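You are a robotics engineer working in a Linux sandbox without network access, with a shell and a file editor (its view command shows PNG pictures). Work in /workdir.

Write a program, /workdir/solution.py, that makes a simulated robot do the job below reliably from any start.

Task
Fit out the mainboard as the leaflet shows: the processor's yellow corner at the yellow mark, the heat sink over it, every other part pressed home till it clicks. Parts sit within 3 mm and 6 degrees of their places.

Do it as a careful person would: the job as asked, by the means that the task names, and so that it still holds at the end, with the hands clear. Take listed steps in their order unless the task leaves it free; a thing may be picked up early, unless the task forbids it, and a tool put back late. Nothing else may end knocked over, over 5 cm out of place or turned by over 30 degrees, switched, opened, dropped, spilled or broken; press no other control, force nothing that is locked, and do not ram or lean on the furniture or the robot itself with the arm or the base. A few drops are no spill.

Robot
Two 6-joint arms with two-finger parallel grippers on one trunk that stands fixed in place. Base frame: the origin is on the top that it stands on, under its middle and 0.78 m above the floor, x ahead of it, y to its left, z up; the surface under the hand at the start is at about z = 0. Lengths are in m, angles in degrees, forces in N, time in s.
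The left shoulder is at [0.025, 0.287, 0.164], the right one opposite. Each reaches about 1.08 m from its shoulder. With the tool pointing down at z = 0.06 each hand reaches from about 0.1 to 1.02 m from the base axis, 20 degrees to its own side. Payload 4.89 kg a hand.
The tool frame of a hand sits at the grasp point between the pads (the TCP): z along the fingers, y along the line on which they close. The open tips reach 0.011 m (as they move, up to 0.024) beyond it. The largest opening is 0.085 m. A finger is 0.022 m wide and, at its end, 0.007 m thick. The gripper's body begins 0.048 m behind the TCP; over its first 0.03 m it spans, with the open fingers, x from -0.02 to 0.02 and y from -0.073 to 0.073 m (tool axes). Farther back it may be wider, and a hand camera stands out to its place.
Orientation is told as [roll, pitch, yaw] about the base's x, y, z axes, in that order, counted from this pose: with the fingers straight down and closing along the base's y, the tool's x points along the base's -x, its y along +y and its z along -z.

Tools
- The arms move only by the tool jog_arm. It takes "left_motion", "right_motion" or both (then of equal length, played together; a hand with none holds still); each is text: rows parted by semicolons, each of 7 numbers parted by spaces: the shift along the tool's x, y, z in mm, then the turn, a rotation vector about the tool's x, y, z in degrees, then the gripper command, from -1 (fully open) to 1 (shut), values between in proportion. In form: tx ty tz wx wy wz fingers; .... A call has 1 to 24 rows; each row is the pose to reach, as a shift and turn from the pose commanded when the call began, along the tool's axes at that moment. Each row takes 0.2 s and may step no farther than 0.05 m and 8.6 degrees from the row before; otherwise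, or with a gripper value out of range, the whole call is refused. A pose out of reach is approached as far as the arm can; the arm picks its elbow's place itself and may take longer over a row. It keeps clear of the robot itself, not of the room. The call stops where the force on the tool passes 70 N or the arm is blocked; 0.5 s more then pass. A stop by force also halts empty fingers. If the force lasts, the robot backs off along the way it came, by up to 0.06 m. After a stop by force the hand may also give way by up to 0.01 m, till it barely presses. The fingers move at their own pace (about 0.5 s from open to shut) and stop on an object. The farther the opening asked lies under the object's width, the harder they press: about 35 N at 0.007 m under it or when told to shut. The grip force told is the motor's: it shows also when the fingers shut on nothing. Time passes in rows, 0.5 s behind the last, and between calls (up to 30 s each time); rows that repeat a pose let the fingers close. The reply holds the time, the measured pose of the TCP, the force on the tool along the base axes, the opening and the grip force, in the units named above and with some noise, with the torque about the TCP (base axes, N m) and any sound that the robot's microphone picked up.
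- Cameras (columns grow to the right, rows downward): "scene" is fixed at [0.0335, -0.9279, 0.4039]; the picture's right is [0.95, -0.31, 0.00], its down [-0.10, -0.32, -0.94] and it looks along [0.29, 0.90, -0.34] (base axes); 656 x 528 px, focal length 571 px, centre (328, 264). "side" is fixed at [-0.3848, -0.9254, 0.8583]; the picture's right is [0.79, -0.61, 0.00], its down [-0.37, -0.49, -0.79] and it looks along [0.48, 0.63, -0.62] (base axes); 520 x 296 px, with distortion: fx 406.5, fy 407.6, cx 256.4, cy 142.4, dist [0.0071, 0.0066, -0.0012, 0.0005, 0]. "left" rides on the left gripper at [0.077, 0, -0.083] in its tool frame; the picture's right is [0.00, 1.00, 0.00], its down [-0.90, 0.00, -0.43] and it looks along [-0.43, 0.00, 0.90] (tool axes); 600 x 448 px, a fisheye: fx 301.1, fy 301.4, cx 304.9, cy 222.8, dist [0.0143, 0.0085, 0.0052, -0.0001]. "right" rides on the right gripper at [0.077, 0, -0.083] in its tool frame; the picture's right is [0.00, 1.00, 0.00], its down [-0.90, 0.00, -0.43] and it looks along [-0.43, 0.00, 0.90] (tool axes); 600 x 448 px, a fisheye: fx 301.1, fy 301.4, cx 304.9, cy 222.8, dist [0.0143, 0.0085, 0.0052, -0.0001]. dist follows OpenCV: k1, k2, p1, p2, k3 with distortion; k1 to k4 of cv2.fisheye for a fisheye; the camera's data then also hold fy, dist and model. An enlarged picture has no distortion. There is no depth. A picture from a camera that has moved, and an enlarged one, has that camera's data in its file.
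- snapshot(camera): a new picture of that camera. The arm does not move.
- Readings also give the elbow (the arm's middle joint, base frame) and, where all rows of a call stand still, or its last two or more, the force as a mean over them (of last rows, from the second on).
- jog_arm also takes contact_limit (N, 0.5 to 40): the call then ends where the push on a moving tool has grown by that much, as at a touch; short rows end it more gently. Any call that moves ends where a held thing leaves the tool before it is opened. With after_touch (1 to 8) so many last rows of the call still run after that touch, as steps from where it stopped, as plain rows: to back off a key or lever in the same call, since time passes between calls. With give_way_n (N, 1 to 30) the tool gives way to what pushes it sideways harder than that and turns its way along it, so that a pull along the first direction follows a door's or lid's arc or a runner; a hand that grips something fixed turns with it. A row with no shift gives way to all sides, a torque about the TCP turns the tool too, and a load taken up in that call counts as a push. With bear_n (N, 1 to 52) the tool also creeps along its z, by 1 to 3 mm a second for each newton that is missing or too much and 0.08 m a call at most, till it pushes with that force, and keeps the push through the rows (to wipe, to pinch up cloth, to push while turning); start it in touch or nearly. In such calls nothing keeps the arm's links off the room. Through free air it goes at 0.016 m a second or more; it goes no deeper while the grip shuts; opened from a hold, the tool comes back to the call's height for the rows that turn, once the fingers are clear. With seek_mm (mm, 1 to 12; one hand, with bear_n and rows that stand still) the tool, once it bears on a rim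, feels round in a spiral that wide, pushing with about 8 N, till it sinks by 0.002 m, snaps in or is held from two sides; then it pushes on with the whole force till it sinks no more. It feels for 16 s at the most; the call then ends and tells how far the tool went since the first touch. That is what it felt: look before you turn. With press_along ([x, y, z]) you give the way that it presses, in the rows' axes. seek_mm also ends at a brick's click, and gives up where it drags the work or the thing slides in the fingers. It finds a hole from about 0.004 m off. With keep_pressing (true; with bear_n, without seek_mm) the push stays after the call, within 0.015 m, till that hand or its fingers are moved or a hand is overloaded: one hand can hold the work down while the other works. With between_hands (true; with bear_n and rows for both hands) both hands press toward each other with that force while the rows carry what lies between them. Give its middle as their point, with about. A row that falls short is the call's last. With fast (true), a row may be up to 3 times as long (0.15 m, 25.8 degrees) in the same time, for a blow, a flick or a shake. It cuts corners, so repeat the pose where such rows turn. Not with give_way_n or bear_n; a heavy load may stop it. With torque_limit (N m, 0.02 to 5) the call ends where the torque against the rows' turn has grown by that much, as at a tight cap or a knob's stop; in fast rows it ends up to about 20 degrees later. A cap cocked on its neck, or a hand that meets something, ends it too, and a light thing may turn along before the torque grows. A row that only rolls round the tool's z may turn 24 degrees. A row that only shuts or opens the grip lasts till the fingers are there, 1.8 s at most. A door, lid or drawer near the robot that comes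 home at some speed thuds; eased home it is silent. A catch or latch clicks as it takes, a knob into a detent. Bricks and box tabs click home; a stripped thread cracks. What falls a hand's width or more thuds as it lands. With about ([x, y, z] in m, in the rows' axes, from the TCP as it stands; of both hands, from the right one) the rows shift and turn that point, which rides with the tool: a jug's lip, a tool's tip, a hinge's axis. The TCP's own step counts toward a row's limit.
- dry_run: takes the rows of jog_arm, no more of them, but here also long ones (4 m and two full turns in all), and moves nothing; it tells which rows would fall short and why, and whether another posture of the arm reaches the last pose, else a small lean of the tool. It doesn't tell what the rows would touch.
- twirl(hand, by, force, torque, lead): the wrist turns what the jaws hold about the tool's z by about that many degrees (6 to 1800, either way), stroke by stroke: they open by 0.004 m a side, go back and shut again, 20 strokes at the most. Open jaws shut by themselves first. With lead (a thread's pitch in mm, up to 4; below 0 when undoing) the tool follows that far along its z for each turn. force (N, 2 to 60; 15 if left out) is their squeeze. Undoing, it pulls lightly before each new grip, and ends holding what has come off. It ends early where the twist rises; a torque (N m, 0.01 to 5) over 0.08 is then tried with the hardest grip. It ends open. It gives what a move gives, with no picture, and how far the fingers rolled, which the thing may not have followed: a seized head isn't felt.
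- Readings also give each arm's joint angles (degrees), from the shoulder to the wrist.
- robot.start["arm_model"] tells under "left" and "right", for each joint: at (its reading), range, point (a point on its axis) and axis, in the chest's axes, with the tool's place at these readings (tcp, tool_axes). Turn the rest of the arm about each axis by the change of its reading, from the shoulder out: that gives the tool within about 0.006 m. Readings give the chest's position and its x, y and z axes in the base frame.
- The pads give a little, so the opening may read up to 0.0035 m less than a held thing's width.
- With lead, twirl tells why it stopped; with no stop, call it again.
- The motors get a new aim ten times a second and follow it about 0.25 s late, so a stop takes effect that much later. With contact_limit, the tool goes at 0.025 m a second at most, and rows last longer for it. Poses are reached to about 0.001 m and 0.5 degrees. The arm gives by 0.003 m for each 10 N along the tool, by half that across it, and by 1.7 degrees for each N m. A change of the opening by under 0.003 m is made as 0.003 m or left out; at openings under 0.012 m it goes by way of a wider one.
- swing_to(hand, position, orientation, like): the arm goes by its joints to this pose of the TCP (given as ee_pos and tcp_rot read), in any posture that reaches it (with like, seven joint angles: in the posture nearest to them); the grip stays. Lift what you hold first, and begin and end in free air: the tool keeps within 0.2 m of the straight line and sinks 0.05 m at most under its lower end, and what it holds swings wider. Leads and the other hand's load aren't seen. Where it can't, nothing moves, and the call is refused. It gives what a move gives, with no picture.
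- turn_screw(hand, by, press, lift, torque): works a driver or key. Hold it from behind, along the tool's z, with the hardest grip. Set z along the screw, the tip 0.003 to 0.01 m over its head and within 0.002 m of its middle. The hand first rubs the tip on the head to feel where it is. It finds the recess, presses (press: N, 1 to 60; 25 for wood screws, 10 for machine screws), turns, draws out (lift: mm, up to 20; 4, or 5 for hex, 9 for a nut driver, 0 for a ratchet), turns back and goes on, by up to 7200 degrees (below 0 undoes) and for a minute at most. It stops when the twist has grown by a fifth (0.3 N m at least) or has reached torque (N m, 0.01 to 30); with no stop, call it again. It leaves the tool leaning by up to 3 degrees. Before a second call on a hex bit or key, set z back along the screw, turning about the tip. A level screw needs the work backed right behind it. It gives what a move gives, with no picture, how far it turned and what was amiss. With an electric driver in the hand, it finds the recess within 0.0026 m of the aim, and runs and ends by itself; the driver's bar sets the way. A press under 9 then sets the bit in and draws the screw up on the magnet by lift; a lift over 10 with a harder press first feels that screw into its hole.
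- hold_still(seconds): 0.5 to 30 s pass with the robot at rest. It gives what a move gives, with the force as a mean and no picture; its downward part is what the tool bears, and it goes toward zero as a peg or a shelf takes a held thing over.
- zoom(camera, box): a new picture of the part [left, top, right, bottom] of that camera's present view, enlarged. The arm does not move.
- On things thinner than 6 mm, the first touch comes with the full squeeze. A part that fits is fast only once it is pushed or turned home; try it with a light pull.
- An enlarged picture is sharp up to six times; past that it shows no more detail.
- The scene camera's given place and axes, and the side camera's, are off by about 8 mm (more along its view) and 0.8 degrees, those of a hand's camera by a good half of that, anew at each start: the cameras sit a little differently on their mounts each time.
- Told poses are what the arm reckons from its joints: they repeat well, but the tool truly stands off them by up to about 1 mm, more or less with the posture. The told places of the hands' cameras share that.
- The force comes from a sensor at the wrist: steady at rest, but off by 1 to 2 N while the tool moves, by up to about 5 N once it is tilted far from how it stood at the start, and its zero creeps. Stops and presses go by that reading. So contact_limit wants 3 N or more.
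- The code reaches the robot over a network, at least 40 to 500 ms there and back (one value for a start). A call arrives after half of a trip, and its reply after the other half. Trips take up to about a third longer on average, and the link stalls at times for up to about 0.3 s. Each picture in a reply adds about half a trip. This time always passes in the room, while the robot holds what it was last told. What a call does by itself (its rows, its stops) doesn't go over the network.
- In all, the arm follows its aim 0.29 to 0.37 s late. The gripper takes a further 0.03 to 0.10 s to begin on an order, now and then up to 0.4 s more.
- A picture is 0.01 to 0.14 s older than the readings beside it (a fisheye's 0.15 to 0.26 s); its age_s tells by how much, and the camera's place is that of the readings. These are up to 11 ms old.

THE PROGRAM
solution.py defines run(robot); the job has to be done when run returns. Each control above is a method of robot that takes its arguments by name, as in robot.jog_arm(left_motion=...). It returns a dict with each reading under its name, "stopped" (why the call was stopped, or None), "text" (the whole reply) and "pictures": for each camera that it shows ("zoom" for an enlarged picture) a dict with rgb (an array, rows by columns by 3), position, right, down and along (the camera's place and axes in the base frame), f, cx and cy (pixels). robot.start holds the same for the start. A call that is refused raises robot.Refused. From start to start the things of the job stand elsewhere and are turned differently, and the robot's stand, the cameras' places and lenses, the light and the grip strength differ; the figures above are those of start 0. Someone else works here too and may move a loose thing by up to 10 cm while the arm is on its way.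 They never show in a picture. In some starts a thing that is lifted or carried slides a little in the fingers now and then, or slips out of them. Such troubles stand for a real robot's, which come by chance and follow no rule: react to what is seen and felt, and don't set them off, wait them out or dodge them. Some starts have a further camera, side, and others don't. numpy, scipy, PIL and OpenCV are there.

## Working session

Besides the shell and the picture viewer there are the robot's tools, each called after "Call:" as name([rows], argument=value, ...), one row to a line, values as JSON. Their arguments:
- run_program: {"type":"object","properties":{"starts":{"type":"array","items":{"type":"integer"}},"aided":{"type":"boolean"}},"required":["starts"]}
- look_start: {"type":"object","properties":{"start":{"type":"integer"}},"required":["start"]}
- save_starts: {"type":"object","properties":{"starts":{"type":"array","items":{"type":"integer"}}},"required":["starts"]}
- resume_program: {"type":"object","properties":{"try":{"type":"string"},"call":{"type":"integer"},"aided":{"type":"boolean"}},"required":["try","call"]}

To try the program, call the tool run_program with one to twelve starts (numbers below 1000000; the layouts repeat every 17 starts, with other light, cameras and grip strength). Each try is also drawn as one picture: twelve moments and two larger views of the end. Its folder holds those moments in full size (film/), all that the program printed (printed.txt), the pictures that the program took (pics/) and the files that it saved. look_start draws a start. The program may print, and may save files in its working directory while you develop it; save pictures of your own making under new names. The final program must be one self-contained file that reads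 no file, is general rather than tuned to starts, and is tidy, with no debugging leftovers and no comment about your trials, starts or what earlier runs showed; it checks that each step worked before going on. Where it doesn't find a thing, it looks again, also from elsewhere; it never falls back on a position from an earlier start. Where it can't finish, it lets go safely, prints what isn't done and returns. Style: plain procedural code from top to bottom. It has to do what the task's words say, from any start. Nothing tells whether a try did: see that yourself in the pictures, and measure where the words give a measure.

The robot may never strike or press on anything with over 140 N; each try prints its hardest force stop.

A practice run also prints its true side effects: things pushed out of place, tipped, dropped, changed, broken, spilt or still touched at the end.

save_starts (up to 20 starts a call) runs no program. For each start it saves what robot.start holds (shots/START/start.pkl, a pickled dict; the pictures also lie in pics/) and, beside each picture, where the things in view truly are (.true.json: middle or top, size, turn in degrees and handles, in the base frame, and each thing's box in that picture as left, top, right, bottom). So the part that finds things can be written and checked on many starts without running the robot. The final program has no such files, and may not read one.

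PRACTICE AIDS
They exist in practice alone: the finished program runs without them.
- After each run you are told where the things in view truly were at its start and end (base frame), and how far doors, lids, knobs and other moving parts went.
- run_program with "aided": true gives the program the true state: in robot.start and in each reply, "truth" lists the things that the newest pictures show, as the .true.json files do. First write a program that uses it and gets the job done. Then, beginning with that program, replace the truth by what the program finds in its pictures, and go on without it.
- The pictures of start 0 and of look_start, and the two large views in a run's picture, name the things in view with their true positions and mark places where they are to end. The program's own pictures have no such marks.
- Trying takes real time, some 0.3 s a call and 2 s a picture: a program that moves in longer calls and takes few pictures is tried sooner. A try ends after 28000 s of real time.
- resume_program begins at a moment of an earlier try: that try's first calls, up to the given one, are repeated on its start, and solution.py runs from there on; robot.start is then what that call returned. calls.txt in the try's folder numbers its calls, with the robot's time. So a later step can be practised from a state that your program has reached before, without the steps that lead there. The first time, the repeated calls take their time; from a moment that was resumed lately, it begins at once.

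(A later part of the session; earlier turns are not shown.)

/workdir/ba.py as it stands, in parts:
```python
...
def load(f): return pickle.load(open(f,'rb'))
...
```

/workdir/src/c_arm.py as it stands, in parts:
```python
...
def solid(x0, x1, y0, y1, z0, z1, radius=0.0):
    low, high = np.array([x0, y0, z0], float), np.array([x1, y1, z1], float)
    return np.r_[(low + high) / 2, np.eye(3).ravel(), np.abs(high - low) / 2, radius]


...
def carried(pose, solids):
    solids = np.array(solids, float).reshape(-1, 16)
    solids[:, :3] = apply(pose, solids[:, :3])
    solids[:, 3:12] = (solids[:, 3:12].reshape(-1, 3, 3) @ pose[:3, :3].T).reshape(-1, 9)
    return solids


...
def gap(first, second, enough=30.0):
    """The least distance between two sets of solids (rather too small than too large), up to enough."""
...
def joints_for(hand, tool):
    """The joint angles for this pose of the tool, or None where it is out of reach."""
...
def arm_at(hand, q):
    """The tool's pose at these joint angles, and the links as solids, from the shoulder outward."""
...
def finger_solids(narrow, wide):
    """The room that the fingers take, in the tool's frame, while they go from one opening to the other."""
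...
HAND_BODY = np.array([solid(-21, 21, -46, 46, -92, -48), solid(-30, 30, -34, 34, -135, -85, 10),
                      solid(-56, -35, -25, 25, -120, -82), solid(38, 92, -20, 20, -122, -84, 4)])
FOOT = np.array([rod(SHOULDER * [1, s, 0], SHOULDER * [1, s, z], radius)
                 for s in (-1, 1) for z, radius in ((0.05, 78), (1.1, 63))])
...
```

```bash
cd /workdir && cat src/h_calib.py src/h_find.py
```

```text
# ---------------------------------------------------------------- finding out how the hands' cameras sit


def level_grid(low, high, z, pitch):
    """Points on a level, in rows by y and columns by x."""
    x, y = np.meshgrid(np.arange(low[0], high[0], pitch), np.arange(low[1], high[1], pitch))
    return np.dstack([x, y, np.full(x.shape, float(z))])


def features(view, grid):
    """Marked spots in the picture as it would be from straight above: places on the grid, descriptions, pixels."""
    pixels = project(view, grid).astype(np.float32)
    grey = cv2.cvtColor(sample(view["rgb"], pixels), cv2.COLOR_RGB2GRAY)
    sift = cv2.SIFT_create(3000, contrastThreshold=0.02)
    spots = {spot.pt: cv2.KeyPoint(*spot.pt, spot.size, 0, spot.response, spot.octave)
             for spot in sift.detect(grey, in_picture(view, pixels, 8).astype(np.uint8))}
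    spots, descriptions = sift.compute(grey, list(spots.values()))
    places = np.array([spot.pt for spot in spots]).reshape(-1, 2) - 0.25
    return places, descriptions, sample(pixels, places)


def feature_tracks(views, centre):
    """Rows of a spot's number, a view's number and the pixel, for spots of the first view that others show too."""
    grid = level_grid(centre - 100, centre + 100, centre[2], 0.22)
    (places, descriptions, pixels), *others = [features(view, grid) for view in views]
    rows = [[n, 0, *pixel] for n, pixel in enumerate(pixels)]
    for number, other in enumerate(others, 1):
        for best, second in cv2.BFMatcher().knnMatch(descriptions, other[1], k=2):
            if best.distance < 0.7 * second.distance and np.linalg.norm(places[best.queryIdx] - other[0][best.trainIdx]) < 120:
                rows.append([best.queryIdx, number, *other[2][best.trainIdx]])
    rows = np.array(rows)
    spot = rows[:, 0].astype(int)
    return rows[np.bincount(spot)[spot] >= 4]


def ray_misses(guess, tools, seen_in, ways, spot, weight):
    """By how much the rays to each spot miss their common point.

    The guess holds how the camera sits, and how far the tool stood off its reading at each view.
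    """
    poses, offsets = tools @ CAMERA @ from_step(guess[:6]), guess[6:].reshape(-1, 3)
    eyes, ways = (poses[:, :3, 3] + offsets)[seen_in, :, None], poses[seen_in, :3, :3] @ ways[:, :, None]
    across = (np.eye(3) - ways * ways.transpose(0, 2, 1)) * np.sqrt(weight)[:, None, None]
    normal, side = np.zeros((spot.max() + 1, 3, 3)), np.zeros((spot.max() + 1, 3, 1))
    np.add.at(normal, spot, across @ across)
    np.add.at(side, spot, across @ across @ eyes)
    points = np.linalg.solve(normal + 1e-12 * np.eye(3), side)
    return np.r_[(across @ (points[spot] - eyes)).ravel(), 0.3 * offsets.ravel()]


def fit_mount(views, centre):
    """How the camera sits, from views of the board; None where they don't agree."""
    rows = feature_tracks(views, centre)
    if len(rows) < 150:
        return None
    spot, seen_in = np.unique(rows[:, 0], return_inverse=True)[1], rows[:, 1].astype(int)
    ways = np.array([rays(dict(views[n], pose=np.eye(4)), pixel) for n, pixel in zip(seen_in, rows[:, 2:])])
    tools, guess, weight = np.array([view["tool"] for view in views]), np.zeros(6 + 3 * len(views)), np.ones(len(rows))
    for tolerance in (3, 1, 0.5, 0.3, 0.3):
        fit = least_squares(ray_misses, guess, args=(tools, seen_in, ways, spot, weight), max_nfev=6)
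        guess, miss = fit.x, np.linalg.norm(fit.fun.reshape(-1, 3)[:len(rows)], axis=1) / np.sqrt(weight)
        weight = 1 / (1 + (miss / tolerance) ** 2) ** 2
    DEBUG("mount", guess[:6], len(rows), np.median(miss), np.abs(guess[6:]).max())
    return CAMERA @ from_step(guess[:6]) if np.median(miss) < 0.25 else None


PAD_OUTLINE = [(side * x + 0.1, tip_ahead(WIDEST) + z) for side in (-1, 1)
               for x, z in ((11, -37), (11, -3.5), (9, -0.5), (7, 0.5))]
OPEN_PADS = make_shape([np.array([[x, side * y, z] for x, z in PAD_OUTLINE for y in (42.5, 49)]) for side in (-1, 1)], 0.7)


def tied_to_fingers(camera, views):
    """Shifts the camera so that the open fingers are where these pictures show them."""
    seen = [dict(view, pose=camera, covers=[]) for view in views]
    pose, score = fit_edges(OPEN_PADS, np.eye(4), seen, (2, 2, 2, 0, 0, 0), (3, 2, 1.2, 0.7, 0.5))
    DEBUG("fingers", pose[:3, 3], score)
    return inverse(pose) @ camera if score > 0.4 else camera


# From where the board is looked at: the point aimed at, counted from its middle, the distance, slant and azimuth.
BOARD_VIEWS = [(0, 0, 290, 5, 180), (-70, 60, 220, 25, 140), (50, 70, 185, 25, 100), (0, 0, 210, 35, 70),
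               (40, -40, 280, 5, 40), (-20, 0, 180, 10, 110), (0, 0, 180, 25, 180), (-50, -50, 300, 30, 160),
               (-60, -70, 200, 40, 220), (60, -60, 240, 20, 260), (-30, 40, 180, 10, 300), (0, 0, 260, 25, 325)]


def calibrate(hand, centre, wide_views):
    """Finds out how this hand's camera sits. Tells whether that worked."""
    side, views = 1 if hand == "right" else -1, []
    for x, y, distance, slant, azimuth in BOARD_VIEWS:
        if travel(hand, aimed_at(centre + [x, side * y, 0], distance, slant, side * azimuth)) is None:
            views.append(zoom(hand, ball(centre, 90 if views else 105)))
            DEBUG("save", f"cal_{hand}{len(views):02d}", views[-1])
    camera = fit_mount(views, centre) if len(views) > 4 else None
    if camera is not None:
        mount[hand] = tied_to_fingers(camera, wide_views)
    return camera is not None


# Over which points the right hand looks at the bench; the left one looks at their mirror images.
STATIONS = [(640, -480), (640, -310), (490, -100), (490, -290), (490, -480), (340, -480), (340, -290), (340, -100),
            (170, -100), (180, -280), (200, -480)]


def survey(hand, aside=0):
    """Pictures of this hand's half of the bench, from above; from points that lie so much aside of the usual ones."""
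    views, opening_asked[hand] = [], WIDEST
    for x, y in STATIONS:
        centre = apply(MIRROR[hand], [x - aside / 2, y + aside, 0])
        patch = level_grid(centre - 130, centre + 131, 10, 65).reshape(-1, 3)
        tool = viewpoint(hand, patch, 390, slants=(0, 15, 30))
        if tool is not None and travel(hand, tool) is None:
            views.append(zoom(hand, ball(centre, 200)))
    return views


# ---------------------------------------------------------------- finding things

MAT = np.array([92.0, 130, 166])
PALETTE = [("mat", MAT), ("mat", (45, 68, 92)), ("black", (35, 37, 41)), ("black", (55, 57, 60)), ("grey", (96, 101, 107)),
           ("pale", (145, 152, 156)), ("pale", (195, 212, 226)), ("cream", (180, 178, 158)), ("orange", (225, 118, 42)),
           ("orange", (130, 65, 22)), ("yellow", (200, 165, 60)), ("yellow", (70, 54, 16)), ("blue", (18, 42, 90)),
           ("blue", (55, 95, 165)), ("blue", (65, 82, 165)), ("blue", (50, 62, 101)), ("red", (150, 62, 58)), ("red", (66, 40, 42)),
           ("green", (40, 94, 64)), ("green", (88, 123, 99))]
TINTS = ["unseen", *dict(PALETTE)]
UPRIGHT, ON_SIDE, ON_END, UPSIDE_DOWN, LEANING = np.eye(4), turn(EY, 90), turn(EX, 90), turn(EY, 180), turn(EY, 25)


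def look(tints, body, attitudes=(UPRIGHT,), more="", rim=False, swing=180):
    """How a thing stands out: the tints and the shape of its outline, how it may lie, and its other tints.

    With rim, the first piece is a plain border on which other things may lie. swing is how far it may be turned.
    """
    shape = make_shape(body, max(1.2, np.ptp(np.vstack(body), axis=0).max() / 30))
    return dict(tints=[TINTS.index(tint) for tint in tints.split()], shape=shape, attitudes=attitudes, rim=rim, swing=swing,
                all_tints=[TINTS.index(tint) for tint in (tints + " " + more).split()])


def pieces_of(kind_name, count):
    return KINDS[kind_name]["shape"]["pieces"][:count]


ANY_FACE = (UPRIGHT, ON_SIDE, ON_END, UPSIDE_DOWN)
# In the order in which they are looked for: what has been found no longer misleads the search for the rest.
LOOKS = {
    "board": look("cream green blue black pale grey", [box(-162, 92, -138, 154, 0, 8), box(-150, 80, -114, 130, 8, 12)],
                  more="yellow", rim=True),
    "leaflet": look("cream pale grey green", pieces_of("leaflet", 2), more="black blue red orange yellow",
                    rim=True, swing=60),
    "round heat sink": look("pale black orange grey cream", [block(0, 0, 96, 96, 0, 3), block(0, 0, 56, 56, 27, 32)],
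                            more="yellow", rim=True),
    "blue card": look("blue", pieces_of("blue card", 2)[1:], (ON_SIDE, inverse(ON_SIDE)), "pale"),
    "yellow card": look("yellow", pieces_of("yellow card", 2), (ON_SIDE, inverse(ON_SIDE)), "pale cream"),
    "tray": look("grey", pieces_of("tray", 1)),
    "rack": look("pale grey red black", pieces_of("rack", 1), rim=True),
    "holder": look("pale grey", pieces_of("holder", 1)),
    "memory stick": look("red", [block(10, 0, 113, 5.2, 9, 35.6)], (ON_END, inverse(ON_END)), "black green pale"),
    "fan": look("black grey blue pale", pieces_of("fan", 1)),
    "chipset heat sink": look("yellow", [block(0, 0, 34, 34, 0, 18)], ANY_FACE, "black"),
    "regulator heat sink": look("blue", [block(0, 0, 14, 42, 0, 24)], ANY_FACE, "black"),
    "processor": look("pale green yellow", pieces_of("processor", 2), (UPRIGHT, LEANING), "black"),
    "push pin": look("orange", [cone(7, 7, 10, 24, sides=12), cone(5.5, 5.5, 0, 10, sides=12)], (ON_SIDE, UPSIDE_DOWN), "pale"),
    "coin cell": look("pale", [cone(10, 10, 0, 3.2, sides=12)], (UPRIGHT, LEANING), "black"),
    "beeper": look("black", [cone(7, 7, 0, 12, sides=12), cone(2.4, 2.4, -5.5, 0, sides=8)], (ON_SIDE, UPSIDE_DOWN), "pale"),
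}
FIXTURES = ("board", "tray", "rack", "holder")
gains = dict(left=np.ones(3), right=np.ones(3))  # by hand: what brings the mat to its usual colour
handled = set()  # the names of the parts that have been in a hand
PITCH = 2.0


def steady_attitudes(name):
    """How a part can be laid on the bench."""
    return [attitude for attitude in LOOKS[things[name]["kind"]]["attitudes"] if attitude[2, 2] > -0.5 and attitude is not LEANING]


def set_gains(hand, views):
    colours = np.vstack([view["rgb"][::8, ::8].reshape(-1, 3) for view in views]).astype(float)
    red, green, blue = colours.T
    gains[hand] = MAT / np.median(colours[(blue > 1.4 * red) & (green > 1.2 * red) & (green > 50)], axis=0)


def hue_space(rgb):
    red, green, blue = np.moveaxis(np.log(np.asarray(rgb, np.float32) + 15), -1, 0)
    return np.stack([red - green, blue - green, 0.33 * green], axis=-1)


def tints_of(view):
    """The tint of each pixel; none where the robot hides the bench."""
    if "tints" not in view:
        hues = hue_space(cv2.GaussianBlur(view["rgb"], (0, 0), 0.8) * gains[view["hand"]])
        nearest = cKDTree(hue_space([rgb for _, rgb in PALETTE])).query(hues)[1]
        view["tints"] = np.array([TINTS.index(tint) for tint, _ in PALETTE], np.uint8)[nearest]
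        size, eye = view["tints"].shape[::-1], view["pose"][:3, 3]
        ways = rays(view, level_grid((4, 4), size, 0, 8)[..., :2])
        own = np.vstack([view["arms"], FOOT, carried(view["tool"], finger_solids(view["opening"], view["opening"]))])
        blocked = behind(own, eye + ways.reshape(-1, 3) * eye[2] / np.maximum(-ways.reshape(-1, 3)[:, 2:], 0.2), eye)
        view["tints"][cv2.resize(blocked.reshape(ways.shape[:2]).astype(np.float32), size) > 0.1] = 0
    return view["tints"]


def unexplained(view, name):
    """The view's tints without those of the other known things. A part that has been handled may lie on the board."""
    tints = tints_of(view).copy()
    for other, thing in things.items():
        seen = LOOKS[thing["kind"]]
        skipped = other == name or in_hand(other) or other == "board" and name in handled
        for number, piece in enumerate([] if skipped else seen["shape"]["pieces"]):
            area = silhouette(view, thing["pose"], piece)
            if area.any():
                area = cv2.dilate(area, np.ones((5, 5))) > 0
                own = [n for n in seen["all_tints"] if n < TINTS.index("orange") or number > 0 or not seen["rim"]]
                tints[area] = np.where(np.isin(tints[area], own), TINTS.index("mat") * (thing["kind"] in FIXTURES), tints[area])
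    return tints


def outline_view(view, name):
    """The view with only the outline of what has this thing's tints."""
    tints = unexplained(view, name)
    slit = 2 * int(1.6 * view["f"] / view["pose"][2, 3]) + 1
    marked = np.isin(tints, LOOKS[things[name]["kind"]]["tints"]).astype(np.float32)
    marked = cv2.morphologyEx(marked, cv2.MORPH_CLOSE, cv2.getStructuringElement(cv2.MORPH_ELLIPSE, (slit, slit)))
    marked[tints == 0] = np.nan
    return dict(view, outline=marked, edges=4 * cv2.GaussianBlur(marked, (7, 7), 1.5)[..., None])


def resting(form, attitude):
    """The pose in which a shape lies on the bench in this attitude, with its middle over the origin."""
    corners = apply(attitude, form["corners"])
    low, high = corners.min(axis=0), corners.max(axis=0)
    return shift(*-(low + high)[:2] / 2, -low[2]) @ attitude


def likely_poses(kind_name, outlines, low, high):
    """For the few places where the thing's outline best covers its tints, as seen from above: the poses to try there."""
    grid = level_grid(low, high, 10, PITCH)
    seen = []
    for view in outlines:
        pixels = project(view, grid)
        seen.append(np.where(in_picture(view, pixels), sample(view["outline"], pixels), np.nan))
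    plan = (np.nansum(2 * np.array(seen) - 1, axis=0) / (np.isfinite(seen).sum(axis=0) + 0.3)).astype(np.float32)
    form, radius = LOOKS[kind_name]["shape"], KINDS[kind_name]["radius"]
    half, rim = int(radius / PITCH) + 8, 2 * int(np.clip(radius / 10, 2, 6)) + 1
    poses, responses, turns = [], [], np.array(HANDLING.get(kind_name, {}).get("turns", [UPRIGHT]))
    for attitude in LOOKS[kind_name]["attitudes"]:
        for yaw in np.arange(-LOOKS[kind_name]["swing"], LOOKS[kind_name]["swing"], 30 if radius < 28 else 15 if radius < 60 else 7.5):
            pose = turn(EZ, yaw) @ resting(form, attitude)
            if all(np.abs(pose @ turns - other)[:, :3, :3].max(axis=(1, 2)).min() > 0.01 for other in poses):
                inside = np.zeros((2 * half + 1, 2 * half + 1), np.float32)
                corners = (apply(pose, form["corners"])[:, :2] / PITCH + half) * 16
                cv2.fillConvexPoly(inside, cv2.convexHull(corners.astype(np.int32)), 1, shift=4)
                around = cv2.dilate(inside, np.ones((rim, rim))) - inside
                poses.append(pose)
                responses.append(cv2.filter2D(plan, -1, inside / inside.sum() - around / around.sum(),
                                              borderType=cv2.BORDER_CONSTANT).ravel())
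    responses, spots, places = np.array(responses), grid.reshape(-1, 3)[:, :2], []
    while len(places) < 3 and responses.max() > 0.25:
        near = np.flatnonzero(np.linalg.norm(spots - spots[responses.max(axis=0).argmax()], axis=1) < 0.6 * radius + 5)
        values, best = responses[:, near].max(axis=1), near[responses[:, near].argmax(axis=1)]
        places.append([shift(*spots[best[n]]) @ poses[n] for n in np.argsort(-values)[:12] if values[n] > 0.75 * values.max()])
        responses[:, near] = 0
    return places


def sunk_in(kind_name, pose):
    """How deep a loose part would be inside the bench or a fixture's plate in this pose."""
    below = np.vstack([ROOM[:1]] + [solids_of(name)[:1] for name in FIXTURES if name in things])
    return -gap(carried(pose, KINDS[kind_name]["solids"]), below, 1)


def raised(kind_name, pose):
    """The pose lifted till the thing is no longer inside a fixture."""
    below = np.vstack([ROOM[:1]] + [solids_of(name) for name in FIXTURES if name in things])
    while kind_name in HANDLING and gap(carried(pose, KINDS[kind_name]["solids"]), below, 1) < -0.3:
        pose = shift(z=0.5) @ pose
    return pose


def best_views(views, points, count):
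    """The views that show a good part of these points from nearest by."""
    views = [view for view in views if in_picture(view, project(view, points), 10).mean() > 0.25]
    return sorted(views, key=lambda view: np.linalg.norm(view["pose"][:3, 3] - points.mean(axis=0)))[:count]


def silhouette(view, pose, piece):
    """The pixels that a convex piece covers."""
    area, corners = np.zeros(view["rgb"].shape[:2], np.uint8), apply(pose, piece)
    corners = corners[apply(inverse(view["pose"]), corners)[:, 2] > 20]
    if len(corners) > 2:
        cv2.fillConvexPoly(area, cv2.convexHull(project(view, corners).round().astype(np.int32)), 1)
    return area


def filled(kind_name, pose, outlines):
    """The share of a thing's silhouette that shows its tints."""
    inside = np.concatenate([view["outline"][silhouette(view, pose, piece) > 0]
                             for view in outlines for piece in LOOKS[kind_name]["shape"]["pieces"]])
    return np.nansum(inside) / (np.isfinite(inside).sum() + 1)


def try_pose(name, pose, views, outlines, level=True):
    """Fits the thing from this pose on, first by its outline, then by all its edges. Gives a score and the pose.

    With level, it keeps its height and doesn't tilt.
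    """
    kind_name = things[name]["kind"]
    form, size = LOOKS[kind_name]["shape"], max(1.0, KINDS[kind_name]["radius"] / 45)
    centre, count = apply(pose, KINDS[kind_name]["middle"]), 5 if size < 2 else 10
    views, outlines = (best_views(some, apply(pose, form["points"]), count) for some in (views, outlines))
    if not views:
        return 0.0, pose
    free = np.array([1, 1, not level, not level, not level, 1])
    pose, covered = fit_edges(form, pose, outlines, free * [4, 4, 2, 5, 5, 10],
                              (6 * size, 4 * size, 3 * size, 2 * size, 2), shift(*centre))
    grain = max(0.5, 1.2 * np.linalg.norm(views[-1]["pose"][:3, 3] - centre) / views[-1]["f"])
    pose, score = fit_edges(KINDS[kind_name]["shape"], pose, views, free * [1, 1, 1, 2, 2, 2], (1.5 * size, 1.2, grain), shift(*centre))
    likely = 1 if level else np.interp(sunk_in(kind_name, pose), (2, 10), (0.9, 0.6))
    return (score + 0.5 * covered) * min(1.0, filled(kind_name, pose, outlines) / 0.45) * likely, pose


def usual_poses(kind_name):
    """The poses of a part in those of its stands that no other part takes."""
    fixture, places = HANDLING.get(kind_name, {}).get("stands", (None, []))
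    taken = [middle_of(other) for other in things if things[other]["kind"] == kind_name]
    return [pose for pose in things[fixture]["pose"] @ np.array(places)
            if np.linalg.norm(apply(pose, KINDS[kind_name]["middle"]) - taken, axis=1).min() > 8] if fixture in things else []


def find(name, kind_name, views, low, high, least=0.45):
    """Looks for a thing in this part of the bench, and notes where it is. Tells whether it was found."""
    before = things.get(name)
    things[name] = dict(kind=kind_name, pose=shift(z=-1000))
    views = [with_covers(view, name) for view in views]
    outlines = [outline_view(view, name) for view in views]
    tried = [(1.3 * score, pose) for score, pose in (try_pose(name, start, views, outlines) for pose in usual_poses(kind_name)
                                                     for start in [pose] + round_about(pose) * bool(before))]
    sure = max([0.0] + [score for score, _ in tried]) > 0.9
    tried.append(try_pose(name, before["pose"], views, outlines, kind_name not in HANDLING) if before else (0.0, UPRIGHT))
    for number, poses in enumerate([] if sure else likely_poses(kind_name, outlines, low, high)):
        if number == 0 or max(score for score, _ in tried) < 0.7:
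            tried += [try_pose(name, raised(kind_name, pose), views, outlines, level)
                      for pose in poses for level in {True, kind_name not in HANDLING}]
    score, things[name]["pose"] = max(tried, key=lambda entry: entry[0])
    DEBUG("find", name, tried)
    if score < least:
        del things[name]
        things.update({name: before} if before else {})
    return score >= least


def bench_area():
    """The corners of the part of the bench that belongs to this job."""
    y = things["board"]["pose"][1, 3] if "board" in things else 0
    return np.array([-20, y - 560]), np.array([790, y + 590])


COUNTS = {kind_name: max(1, [step[0] for step in JOB].count(kind_name)) for kind_name in LOOKS}
NAMES = {kind_name + f" {n + 1}" * (count > 1): kind_name for kind_name, count in COUNTS.items() for n in range(count)}
```

```bash
cd /workdir && cat lib.py mock.py t10.py x1.py ed.py sumlog.py par.sh; ls runs
```

```text
import glob,os,sys,json
for f in sorted(glob.glob('/workdir/src/*.py')): exec(compile(open(f).read(),f,'exec'))
exec(open('/workdir/dbg.py').read())
def DEBUG(*a):
    if VERB: print(*a)
VERB=True
def loadv(pat,M=None):
    vs=[]
    for f in sorted(glob.glob(pat)):
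        v=pickle.load(open(f,'rb')); v['file']=f
        if 'jpg' in v: v['rgb']=np.ascontiguousarray(cv2.imdecode(v.pop('jpg'),1)[:,:,::-1])
        v['told']=v['tool']@CAMERA
        if M is not None: v['pose']=v['tool']@M[v['hand']]
        vs.append(v)
    return vs
def sheet(ims,cols,out='/workdir/v/t.png',size=None):
    if size: ims=[cv2.resize(i,None,fx=size/max(i.shape),fy=size/max(i.shape),interpolation=cv2.INTER_AREA) for i in ims]
    H=max(i.shape[0] for i in ims); W=max(i.shape[1] for i in ims)
    ims=[np.pad(i,((0,H-i.shape[0]+2),(0,W-i.shape[1]+2),(0,0))) for i in ims]
    while len(ims)%cols: ims.append(np.zeros_like(ims[0]))
    cv2.imwrite(out,np.vstack([np.hstack(ims[i:i+cols]) for i in range(0,len(ims),cols)]))
def fit_params(gen,par,views,reaches=(2,1.5,1,.7,.5,.4),spacing=0.7,pervw=0.0):
    """gen(**par)-> list of pieces in the base frame"""
    names=list(par); x=np.array([par[k] for k in names],float); x0=x.copy(); I=np.eye(4)
    for reach in reaches:
        sh=make_shape(gen(**dict(zip(names,x))),spacing); seen=[]
        for k,v in enumerate(views):
            ch=visible_edges(sh,I,v)
            if len(ch)>3: seen.append((ch,*match_edges(sh,I,v,ch,reach),np.tile(v['pose'][:3,3],(len(ch),1))))
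        ch,N,cl,E=(np.concatenate(c) for c in zip(*seen))
        def res(x):
            V=np.vstack(gen(**dict(zip(names,x)))); e=sh['ends'][ch]; P=V[e[:,0]]+sh['share'][ch]*(V[e[:,1]]-V[e[:,0]])
            return np.r_[np.sum(N*(P-E),1)*np.sqrt(cl),(x-x0)*0.03]
        x=least_squares(res,x,loss='cauchy',f_scale=0.25*reach,max_nfev=8,bounds=(x0-50,x0+50)).x
    r=res(x)[:len(ch)]
    print({k:round(float(v),2) for k,v in zip(names,x)},'score %.2f'%np.mean(cl*np.exp(-(r/.35)**2)))
    return make_shape(gen(**dict(zip(names,x))),1.0)
def placed(pieces,x,y,z=0,yaw=0,T=None):
    M=shift(x,y,z)@turn(EZ,yaw)@(np.eye(4) if T is None else T); return [apply(M,p) for p in pieces]
def load_survey(s,run="013"):
    M=pickle.load(open(f'runs/{run}_start{s}/mount.pk','rb'))
    vs=loadv(f'runs/{run}_start{s}/sur_*.pkl',M)
    for v in vs: v['covers']=np.vstack([v['arms'],carried(v['tool'],finger_solids(v['opening'],v['opening']))])
    return vs
def mosaic(vs,low,high,z,pitch,how='median'):
    g=level_grid(low,high,z,pitch); out=[]
    for v in vs:
        px=project(v,g); ok=in_picture(v,px); ok&=sample(cmask(v),px/6)<.01
        im=sample(v['rgb'],px).astype('f4'); im[~ok]=np.nan; out.append(im)
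    return np.nan_to_num(np.nanmedian(out,axis=0)).astype('u1')
def cmask(v):
    px=level_grid((0,0),(600,600),0,6)[...,:2].reshape(-1,2); eye=v['pose'][:3,3]; r=rays(v,px); r=r*(eye[2]/np.maximum(-r[:,2:],.2))
    return behind(v['covers'],eye+r,eye).reshape(100,100).astype('f4')
def truth(s):
    out=[]
    for f in glob.glob(f'/workdir/shots/{s%17}/pics/*.true.json'):
        for t in json.load(open(f))['things']:
            if not any(t['name']==u['name'] and np.linalg.norm(np.subtract(t['centre'],u['centre']))<.004 for u in out): out.append(t)
    return out
def whynot(name):
    T=things[name]['pose']; k=things[name]['kind']; turns=np.array(HANDLING[k]['turns'])
    if HANDLING[k]['turns'] is SPINS: turns=turn(EZ,heading(T[2,:3]))@turns
    print(name,middle_of(name).round(0),'up',T[2,:3],'z',T[:3,2],'lowest %.1f'%apply(T,KINDS[k]['shape']['corners'])[:,2].min(),{n:round(float(g),1) for n in things if n!=name and (g:=gap(solids_of(name),solids_of(n),25))<25})
    for h in HANDS:
        ar=all_round(h,[name]); best=[]; known={}
        for g in HANDLING[k]['grasps']:
            if gap(carried(g["pose"], finger_solids(g["width"] + 2, g["width"] + 6)), KINDS[k]['solids'], 1) < 0.9: continue
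            for n,t in enumerate(turns):
                if lean_costs((T@t)[None],g,62,0)[0]<9 and abs((T@t@g['pose'])[2,1])<.5:
                    tool=T@t@g['pose']; key=(n,g['way'])
                    if key not in known: known[key]=min(arm_room(h,p,ar) for p in (tool,tool@shift(z=-45)))
                    best.append((min(known[key]/3,gap(carried(tool,finger_solids(g['width'],g['width']+4)),ar,4)-.5),round(known[key]),g['way'],n))
        best.sort(key=lambda b:-b[0]); print('   ',h,[(round(float(b[0]),1),*b[1:]) for b in best[:3]],'ways ok',sorted({b[2][1] for b in best if b[0]>0}))
# kinematic stand-in for the robot (dev only)
class Mock:
    def __init__(s,start):
        s.start=start; s.r=dict(start); s.r['stopped']=None; s.r['text']=''; s.rows=0; s.calls=0; s.pics=0
    class Refused(Exception): pass
    def dry_run(s,**kw): return dict(text='')
    def jog_arm(s,**kw):
        s.calls+=1; r=dict(s.r)
        for h in HANDS:
            if h+'_motion' in kw:
                rows=[np.array(x.split(),float) for x in kw[h+'_motion'].split(';')]; prev=np.zeros(7)
                for x in rows:
                    d=to_step(inverse(from_step(prev[:6]))@from_step(x[:6])); assert np.linalg.norm(d[:3])<=50 and np.linalg.norm(d[3:])<=8.6,d; prev=x
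                s.rows+=len(rows); T=tool_of(h)@from_step(rows[-1][:6]); r['clock']+=.2*len(rows)+.8
                r[h+'_ee_pos']=T[:3,3]/1000; r[h+'_tcp_rot']=Rotation.from_matrix((T@DOWN)[:3,:3]).as_euler('xyz',degrees=True)
                q=joints_for(h,T)
                if q is not None: r[h+'_joint angles']=np.insert(q,2,0)
                r[h+'_width']=.085*(1-rows[-1][6])/2
        s.r=r; return r
def why(hand,tool,around):
    q=joints_for(hand,tool)
    if q is None: return 'IK'
    links, body = arm_at(hand, q)[1], carried(tool, HAND_BODY)
    return q.round(0),np.round([gap(body, around) - 5, gap(links[2:], around) - 12, gap(body, links[3:5]) - 5,gap(np.vstack([body, links[4:]]), links[:2]) - 10],1)
import time,pickle,sys,glob
for f in sorted(glob.glob('/workdir/src/*.py')): exec(compile(open(f).read(),f,'exec'))
exec(open('mock.py').read()); np.set_printoptions(suppress=True,precision=2,linewidth=200)
s=int(sys.argv[1]); OUT=[]; G=[None]
def short(n): return n.replace(' heat sink','').replace('memory ','').replace('push ','').replace(' ','')
def DEBUG(tag,*a):
    if tag=='plan':
        name,plan,fx,places=a; OUT.append(f"{short(name)}>{fx and fx[:4]}"+(f"({plan[0][0]}{plan[1]['way'][1]})" if plan else '(NONE)')); G[0]=plan and plan[1]
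    elif tag=='note' and a[0] in('TROUBLE','no move','putting back'): OUT.append('!!'+str(a))
def zoom(hand,points): now['robot'].pics+=1; return {}
def fit_thing(name,*a,**k): return things[name]['pose'],1.0
def see_in_hand(hand): things[held[hand][0]]['pose']=tool_of(hand)@held[hand][1]
def find(*a): return True
def filled(*a): return 1
def outline_view(*a): return 0
def press(hand,*a,**k): now['clicks']+=1
def look_over_bench(): things.update(pickle.load(open(f'runs/013_start{s}/things.pk','rb'))); now['hand']='right'; return []
_o=opening_of
def opening_of(hand): return max(_o(hand),G[0]['width'] if G[0] and opening_asked[hand]==0 else 0)
_s=slide
def slide(hand,goal,stride=20,**o): return _s(hand,shift(z=2.5)@goal if stride==3 else goal,stride,**o)
_l=look_round
def look_round(hand,points,name=None,count=2,*a):
    v=_l(hand,points,name,count,*a)
    if len(v)<count: OUT.append(f'[{len(v)} views {name} {hand}]')
    return v
_r=route
def route(hand,goal):
    r=_r(hand,goal)
    if r is None and held[hand] and len(sys.argv)>2:
        ar=np.vstack([standing_about(),arm_solids(OTHER[hand])]); st=aim_of(hand)
        print('NOROUTE',hand,st[:3,3],joints_for(hand,st).round(0),'->',goal[:3,3],why(hand,goal,ar)); pickle.dump((things,held,now['reply'],commanded,opening_asked,goal,hand),open('noroute.pk','wb')); sys.exit()
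    return r
m=Mock(pickle.load(open(f'shots/{s}/start.pkl','rb'))); t0=time.time(); run(m); print(s,'calls',m.calls,'pics',m.pics,'clock %.0f cpu %.0f'%(m.r['clock'],time.time()-t0),' '.join(o for o in OUT if '>boar' not in o and '>roun' not in o))

def robot_agrees(hand,poses): return True
def run(robot):
    now.update(robot=robot, reply=robot.start, hand=None)
    things['leaflet']=dict(kind='leaflet',pose=shift(3000))
    rng=np.random.default_rng(1); out=[]; hand='left'
    park('right',BEHIND); jog(hand,route(hand,arm_at(hand,[20,-10,100,90,90,0])[0]))
    other=arm_solids('right'); t0=time.time()
    while len(out)<700 and time.time()-t0<500:
        lean=rng.choice([0,0,20,35,50,65]); az=rng.uniform(0,360)
        goal=shift(rng.uniform(0,560),rng.uniform(-540,560),rng.uniform(28,90))@turn(turn(EZ,az)[:3,0],lean)@turn(EZ,rng.uniform(0,360))@DOWN
        q=joints_for(hand,goal)
        if q is None or arm_room(hand,goal,np.vstack([ROOM,FOOT,other]))<-10: continue
        links=arm_at(hand,q)[1]; end=np.vstack([carried(goal,HAND_BODY),carried(goal,finger_solids(85,85))])
        near=min(gap(np.vstack([links[1:],end]),np.vstack([other,FOOT[:2],solid(-45,45,-45,45,0,400)[None]]),60),gap(np.vstack([links[4:],end]),np.vstack([links[:2],FOOT]),60))
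        if near>45: continue
        start=aim_of(hand); over=shift(z=max(start[2,3]-goal[2,3],0)*.7)@goal
        a=sweep(hand,start,over,False)
        if a is None: continue
        rows=a[6::6]+[between(over,goal,s) for s in np.linspace(0,1,15)[1:]]
        if any(joints_for(hand,p) is None for p in rows): continue
        try: t=robot.dry_run(**rows_text(hand,rows))['text']
        except robot.Refused as e: continue
        out.append((rows,t))
    pickle.dump((out,other),open('probe.pk','wb')); print(len(out),sum('short' in t for _,t in out))
import sys
def sub(f,*pairs):
    p='/workdir/'+(f if '.' in f else 'src/'+f+'.py'); s=open(p).read()
    for a,b in zip(pairs[::2],pairs[1::2]):
        assert s.count(a)==1,(f,s.count(a),a[:70]); s=s.replace(a,b)
    open(p,'w').write(s)
def redef(f,name,new):
    import re
    p='/workdir/'+(f if '.' in f else 'src/'+f+'.py'); s=open(p).read()
    m=re.search(r'^def '+name+r'\(.*?(?=^\S|\Z)(?<=\n)',s[0:],re.S|re.M)
    i=s.index('def '+name+'(',m.start()); j=re.search(r'\n(?=[^\s])|\Z',s[i+4:]).end()+i+4
    tail=s[j:]
    s=s[:i]+new.strip('\n')+('\n\n\n' if tail and new.strip() else '\n' if new.strip() else '')+tail
    open(p,'w').write(s)
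import sys,glob,re
run=sys.argv[1]
for d in sorted(glob.glob(f'runs/{run}_start*'),key=lambda d:int(d.split('start')[1])):
    L=open(d+'/log.txt').read().split('\n')[:-1]; done=sum('DONE' in l for l in L)
    print('##',d[5:],'done',done,L[-1][:8],open(d+'/printed.txt').read().strip().split('\n')[-1][:90] if glob.glob(d+'/printed.txt') else '')
    out=[]
    for i,l in enumerate(L):
        m=re.search(r'_hand_\S+ moved \[(.*?)\]',l)
        big=m and max(abs(float(x)) for x in m.group(1).split())>2
        low=re.search(r'_(pre|hand|seat|seated)_.*score 0\.[0-3]',l)
        if re.search(r'TROUBLE|!!|searching|no move|put failed|setting down|sought|blocked|missing \[.+\]|NONE|INDUCED',l) and 'sank and' not in l and not re.search(r'fell short .. .* ..$',l) or big or low or ' tips ' in l and 'coincell' not in ''.join(L[i-8:i]):
            out.append('    '+re.sub(r'\s+',' ',l.replace('the commanded pose is now the measured one','').replace('note ',''))[:130])
    n=int(sys.argv[2]) if len(sys.argv)>2 else 10
    print('\n'.join(out[:n])+(f'\n    ... {len(out)-n} more' if len(out)>n else ''),end='\n' if out else '')
#!/bin/bash
# par.sh script starts...
f=$1; shift; printf '%s\n' "$@" | OMP_NUM_THREADS=1 OPENBLAS_NUM_THREADS=1 xargs -P2 -n1 python3 $f
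002_start1
003_start1
004_start1
005_start1
006_start1
007_start1
008_start1
009_start1
010_start1
011_start1
012_start0
012_start1
012_start2
012_start3
013_start0
013_start1
013_start10
013_start11
013_start2
013_start3
013_start4
013_start5
013_start6
013_start7
013_start8
013_start9
014_start0
014_start1
014_start2
014_start8
015_start3
016_start0
016_start1
016_start2
016_start3
016_start4
016_start5
016_start6
016_start7
017_start0
018_start0
018_start1
018_start2
018_start8
019_start0
```

```bash
cd /workdir && cat > q6.py <<'E'
exec(open('lib.py').read())
out,other=pickle.load(open('runs/019_start0/probe.pk','rb'))
hand='left'
def meas(p):
    q=joints_for(hand,p); links=arm_at(hand,q)[1]; body=carried(p,HAND_BODY); fing=carried(p,finger_solids(85,85))
    end=np.vstack([body,fing])
    return dict(other=gap(np.vstack([links[1:],end]),other,80),foot_r=gap(np.vstack([links[1:],end]),FOOT[:2],80),post=gap(np.vstack([links[1:],end]),solid(-45,45,-45,45,0,130)[None],80),
      own=gap(np.vstack([links[4:],end]),np.vstack([links[:2],FOOT[2:]]),80),wrist=gap(body,links[3:5],80))
for rows,t in out:
    if 'short' in t:
        ms=[meas(p) for p in rows]; mn={k:round(float(min(m[k] for m in ms))) for k in ms[0]}
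        print(rows[-1][:3,3].round(0),joints_for(hand,rows[-1]).round(0),mn,re.sub(r'\s+',' ',t)[22:150])
E
python3 q6.py
```

```text
[375. 222.  38.] [ 44.  25. 133. 131. 152.  69.] {'other': 80, 'foot_r': 23, 'post': 80, 'own': 80, 'wrist': 25} hort: row 10, 11, 12, 13, 14, 15, 16, 17, 18, 19, 20, 21, 22, 23, 24 (row 10: the arm would meet the robot's body; short by 0.00
[ 69. 522.  71.] [ -96.    3.  143.   86.  118. -139.] {'other': 80, 'foot_r': 23, 'post': 80, 'own': 24, 'wrist': 52} hort: row 21, 22, 23, 24 (row 21: the arm would meet the robot's body; short by 0.013 m and 0.0 degrees; no clear posture reache
[ 120. -347.   32.] [ 58.  51.  93. 158.  26.  94.] {'other': 15, 'foot_r': 23, 'post': 80, 'own': 7, 'wrist': 60} hort: row 15, 16, 17, 18, 19, 20, 21, 22, 23, 24 (row 15: the arm would meet the other arm; short by 0.014 m and 0.0 degrees; no
[ 208. -411.   61.] [ 71.  56.  48. 105.  90.  -2.] {'other': 5, 'foot_r': 23, 'post': 80, 'own': 6, 'wrist': 72} hort: row 16, 17, 18, 19, 20, 21, 22, 23, 24 (row 16: the arm would meet the other arm; short by 0.013 m and 0.0 degrees; no cle
[165. 513.  50.] [-51. -21. 155. 112. 117.  59.] {'other': 80, 'foot_r': 23, 'post': 80, 'own': 23, 'wrist': 58} hort: row 23, 24 (row 23: the arm would meet the robot's body; short by 0.005 m and 0.0 degrees; no clear posture reaches the la
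[ 241. -233.   68.] [ 81.  48. 100. 178. 151.  43.] {'other': 80, 'foot_r': 23, 'post': 11, 'own': 80, 'wrist': 19} hort: row 10, 11, 12, 13, 14, 15, 16, 17, 18, 19, 20, 21, 22, 23, 24 (row 10: the arm would meet the robot's body; short by 0.04
[178. 287.  50.] [  6. -12. 147. 100.  94. -80.] {'other': 80, 'foot_r': 23, 'post': 80, 'own': 21, 'wrist': 64} hort: row 18, 19, 20, 21, 22, 23, 24 (row 18: the arm would meet the robot's body; short by 0.01 m and 0.0 degrees; another post
[258. 339.  69.] [-16. -42. 158. 115.  90.  -2.] {'other': 80, 'foot_r': 23, 'post': 80, 'own': 9, 'wrist': 72} hort: row 21, 22, 23, 24 (row 21: the arm would meet the robot's body; short by 0.005 m and 0.0 degrees; no clear posture reache
[ 180. -351.   59.] [ 63.  52. 103. 217.  64. -43.] {'other': 27, 'foot_r': 23, 'post': 72, 'own': 25, 'wrist': 61} hort: row 22, 23, 24 (row 22: the arm would meet the robot's body; short by 0.009 m and 0.0 degrees; no clear posture reaches th
[251. 372.  36.] [-44. -16. 152. 102.  82. -94.] {'other': 80, 'foot_r': 23, 'post': 80, 'own': -9, 'wrist': 64} hort: row 13, 14, 15, 16, 17, 18, 19, 20, 21, 22, 23, 24 (row 13: the arm would meet the robot's body; short by 0.005 m and 0.0 
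[ 221. -362.   80.] [ 77.  46.  78. 143. 120.  52.] {'other': 4, 'foot_r': 23, 'post': 80, 'own': 6, 'wrist': 55} hort: row 20, 21, 22, 23, 24 (row 20: the arm would meet the other arm; short by 0.004 m and 0.0 degrees; no clear posture reach
[14.  2. 89.] [ 78.   1. 131. 131.  90.  47.] {'other': 80, 'foot_r': 23, 'post': -16, 'own': 80, 'wrist': 64} hort: row 18, 19, 20, 21, 22, 23, 24 (row 18: the arm would meet the robot's body; short by 0.006 m and 0.0 degrees; no clear po
[122. -94.  58.] [ 84.  23. 116. 138. 125.  64.] {'other': 80, 'foot_r': 23, 'post': 0, 'own': 80, 'wrist': 50} hort: row 11, 12, 13, 14, 15, 16, 17, 18, 19, 20, 21, 22, 23, 24 (row 11: the arm would meet the robot's body; short by 0.012 m 
[ 17. 338.  74.] [ 92.   2. 144.  83. 113.  -1.] {'other': 80, 'foot_r': 21, 'post': 62, 'own': -10, 'wrist': 53} hort: row 15, 16, 17, 18, 19, 20, 21, 22, 23, 24 (row 15: the arm would meet the robot's body; short by 0.01 m and 0.0 degrees; 
[   6. -282.   35.] [ 83.  39.  85. 124.  90.  86.] {'other': 8, 'foot_r': 23, 'post': 80, 'own': 7, 'wrist': 65} hort: row 18, 19, 20, 21, 22, 23, 24 (row 18: the arm would meet the other arm; short by 0.01 m and 0.0 degrees; no clear postur
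[   0. -153.   50.] [ 83.  24. 109. 132.  90.  13.] {'other': 80, 'foot_r': 23, 'post': 11, 'own': 80, 'wrist': 69} hort: row 18, 19, 20, 21, 22, 23, 24 (row 18: the arm would meet the robot's body; short by 0.01 m and 0.0 degrees; no clear pos
[ 57. 273.  74.] [ 53. -21. 147.  93. 100. 101.] {'other': 80, 'foot_r': 23, 'post': 80, 'own': 2, 'wrist': 64} hort: row 16, 17, 18, 19, 20, 21, 22, 23, 24 (row 16: the arm would meet the robot's body; short by 0.009 m and 0.0 degrees; no 
[173. 440.  69.] [ -51.  -27.  152.   92.  104. -146.] {'other': 80, 'foot_r': 4, 'post': 80, 'own': -7, 'wrist': 60} hort: row 14, 15, 16, 17, 18, 19, 20, 21, 22, 23, 24 (row 14: the arm would meet the robot's body; short by 0.014 m and 0.0 degr
[   5. -133.   38.] [ 82.  22. 113. 135.  90. -97.] {'other': 80, 'foot_r': 23, 'post': 12, 'own': 80, 'wrist': 65} hort: row 17, 18, 19, 20, 21, 22, 23, 24 (row 17: the arm would meet the robot's body; short by 0.008 m and 0.0 degrees; no clea
[ 100. -138.   29.] [ 86.  29. 119. 160. 123. 125.] {'other': 80, 'foot_r': 23, 'post': 16, 'own': 80, 'wrist': 48} hort: row 10, 11, 12, 13, 14, 15, 16, 17, 18, 19, 20, 21, 22, 23, 24 (row 10: the arm would meet the robot's body; short by 0.02
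[55.  3. 83.] [ 72.   1. 132. 133.  90. -23.] {'other': 80, 'foot_r': 23, 'post': -45, 'own': 80, 'wrist': 67} hort: row 14, 15, 16, 17, 18, 19, 20, 21, 22, 23, 24 (row 14: the arm would meet the robot's body; short by 0.011 m and 0.0 degr
[ 35. 531.  30.] [-141.   13.  143.   92.  105.  -81.] {'other': 80, 'foot_r': 23, 'post': 80, 'own': -6, 'wrist': 50} hort: row 15, 16, 17, 18, 19, 20, 21, 22, 23, 24 (row 15: the arm would meet the robot's body; short by 0.006 m and 0.0 degrees;
[ 218. -456.   64.] [ 72.  52.  72. 159.  91. -21.] {'other': -1, 'foot_r': 23, 'post': 80, 'own': 2, 'wrist': 68} hort: row 14, 15, 16, 17, 18, 19, 20, 21, 22, 23, 24 (row 14: the arm would meet the other arm; short by 0.006 m and 0.0 degrees
[253. 376.  64.] [-42.  -4. 142.  89.  83.  62.] {'other': 80, 'foot_r': 23, 'post': 80, 'own': 12, 'wrist': 64} hort: row 17, 18, 19, 20, 21, 22, 23, 24 (row 17: the arm would meet the robot's body; short by 0.013 m and 0.0 degrees; another
[  25. -293.   54.] [  99.   57.   60.   81.  148. -120.] {'other': 11, 'foot_r': 23, 'post': 80, 'own': 14, 'wrist': 15} hort: row 15, 16, 17, 18, 19, 20, 21, 22, 23, 24 (row 15: the arm would meet the robot's body; short by 0.01 m and 0.0 degrees; 
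```

```bash
cd /workdir && cat >> q6.py <<'E'
print('---- first short row')
names=['sh','up','elb','fore','w1','w2','w3','palm','body','box','cam']+['f']*8
for rows,t in out:
    if 'short' in t:
        n=int(re.search(r'\(row (\d+)',t).group(1))-1; p=rows[n]; q=joints_for(hand,p); links=arm_at(hand,q)[1]
        me=np.vstack([links,carried(p,HAND_BODY),carried(p,finger_solids(85,85))])
        obs=dict(post=solid(-45,45,-45,45,0,130)[None],rfoot=FOOT[:2] if FOOT[0,1]<0 else FOOT[2:],**{'o_'+names[i]:other[i:i+1] for i in range(11)})
        pr=[(gap(me[i:i+1],o,90),names[i],k) for i in range(1,len(me)) for k,o in obs.items()]
        lf=FOOT[2:] if FOOT[0,1]<0 else FOOT[:2]
        pr+=[(gap(me[i:i+1],lf,90),names[i],'lfoot') for i in range(3,len(me))]
        pr+=[(gap(me[i:i+1],me[j:j+1],90),names[i],names[j]) for j in (0,1) for i in range(4,len(me))]
        pr.sort(key=lambda a:a[0])
        print(p[:3,3].round(0),q.round(0),'other' if 'other arm' in t else 'body',re.search(r'short by (\S+)',t).group(1),[(round(float(g)),a,b) for g,a,b in pr[:3]])
print(FOOT[:,:3])
ok=[rows for rows,t in out if 'short' not in t]
print(sorted(round(max(joints_for(hand,p)[2] for p in r)) for r in ok)[-30:])
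E
python3 q6.py | sed -n '/---- first/,$p'
```

```text
---- first short row
[375. 222. 250.] [ 44.  -2. 121.  92. 152.  69.] body 0.006 [(90, 'up', 'post'), (90, 'up', 'rfoot'), (90, 'up', 'o_sh')]
[ 69. 522. 111.] [ -96.   -4.  141.   76.  118. -139.] body 0.013 [(23, 'f', 'lfoot'), (25, 'f', 'sh'), (29, 'f', 'lfoot')]
[ 120. -347.  171.] [ 58.  38.  92. 143.  26.  94.] other 0.014 [(14, 'f', 'rfoot'), (17, 'f', 'o_sh'), (20, 'f', 'rfoot')]
[ 208. -411.  173.] [71. 53. 37. 91. 90. -2.] other 0.013 [(6, 'f', 'rfoot'), (9, 'f', 'rfoot'), (16, 'f', 'o_sh')]
[165. 513.  65.] [-51. -24. 154. 107. 117.  59.] body 0.005 [(23, 'f', 'lfoot'), (26, 'f', 'lfoot'), (29, 'f', 'sh')]
[ 241. -233.  259.] [ 81.  29.  96. 156. 151.  43.] body 0.042 [(90, 'up', 'post'), (90, 'up', 'rfoot'), (90, 'up', 'o_sh')]
[178. 287. 137.] [  6. -23. 138.  80.  94. -80.] body 0.01 [(21, 'f', 'sh'), (23, 'f', 'sh'), (25, 'f', 'up')]
[258. 339. 110.] [-16. -47. 152. 105.  90.  -2.] body 0.005 [(14, 'cam', 'sh'), (19, 'cam', 'up'), (67, 'body', 'sh')]
[ 180. -351.   87.] [ 63.  48. 104. 214.  64. -43.] body 0.009 [(35, 'f', 'rfoot'), (38, 'f', 'rfoot'), (52, 'f', 'rfoot')]
[251. 372. 204.] [-44. -33. 132.  65.  82. -94.] body 0.005 [(17, 'f', 'sh'), (22, 'f', 'sh'), (27, 'f', 'up')]
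[ 221. -362.  132.] [ 77.  42.  76. 138. 120.  52.] other 0.004 [(9, 'f', 'rfoot'), (15, 'body', 'rfoot'), (17, 'f', 'o_sh')]
[ 14.   2. 164.] [ 78.  -7. 124. 117.  90.  47.] body 0.006 [(24, 'f', 'post'), (24, 'f', 'post'), (29, 'f', 'post')]
[122. -94. 242.] [ 84.   8. 104. 110. 125.  64.] body 0.012 [(90, 'up', 'post'), (90, 'up', 'rfoot'), (90, 'up', 'o_sh')]
[ 17. 338. 194.] [ 92. -14. 134.  56. 113.  -1.] body 0.01 [(-3, 'f', 'sh'), (-1, 'f', 'sh'), (22, 'f', 'sh')]
[   6. -282.  127.] [ 83.  33.  80. 113.  90.  86.] other 0.01 [(7, 'f', 'rfoot'), (8, 'f', 'o_sh'), (10, 'f', 'rfoot')]
[   0. -153.  137.] [ 83.  16. 103. 120.  90.  13.] body 0.01 [(75, 'f', 'post'), (80, 'f', 'post'), (81, 'f', 'post')]
[ 57. 273. 181.] [ 53. -30. 135.  71. 100. 101.] body 0.009 [(13, 'f', 'sh'), (14, 'f', 'sh'), (28, 'f', 'up')]
[173. 440. 205.] [ -51.  -38.  134.   64.  104. -146.] body 0.014 [(10, 'f', 'lfoot'), (15, 'f', 'lfoot'), (18, 'f', 'sh')]
[   5. -133.  144.] [ 82.  13. 106. 119.  90. -97.] body 0.008 [(33, 'f', 'post'), (39, 'f', 'post'), (42, 'f', 'post')]
[ 100. -138.  248.] [ 86.   8. 106. 127. 123. 125.] body 0.024 [(90, 'up', 'post'), (90, 'up', 'rfoot'), (90, 'up', 'o_sh')]
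[ 55.   3. 212.] [ 72. -10. 119. 109.  90. -23.] body 0.011 [(71, 'f', 'post'), (76, 'f', 'post'), (88, 'f', 'post')]
[ 35. 531. 170.] [-141.   -9.  134.   61.  105.  -81.] body 0.006 [(7, 'f', 'sh'), (12, 'f', 'sh'), (26, 'f', 'lfoot')]
[ 218. -456.  203.] [ 72.  43.  67. 145.  91. -21.] other 0.006 [(18, 'f', 'rfoot'), (20, 'f', 'o_sh'), (22, 'f', 'rfoot')]
[253. 376. 161.] [-42. -16. 133.  68.  83.  62.] body 0.013 [(16, 'f', 'sh'), (19, 'f', 'sh'), (27, 'f', 'up')]
[  25. -293.  183.] [  99.   50.   54.   67.  148. -120.] body 0.01 [(30, 'cam', 'rfoot'), (37, 'cam', 'o_sh'), (42, 'f', 'rfoot')]
[[  60.   420.     4.1]
 [  60.   420.    90.2]
 [  60.  -420.     4.1]
 [  60.  -420.    90.2]]
[154, 154, 154, 154, 155, 155, 155, 155, 155, 155, 155, 155, 156, 156, 156, 156, 156, 157, 157, 157, 157, 157, 157, 157, 157, 158, 158, 158, 158, 158]
```

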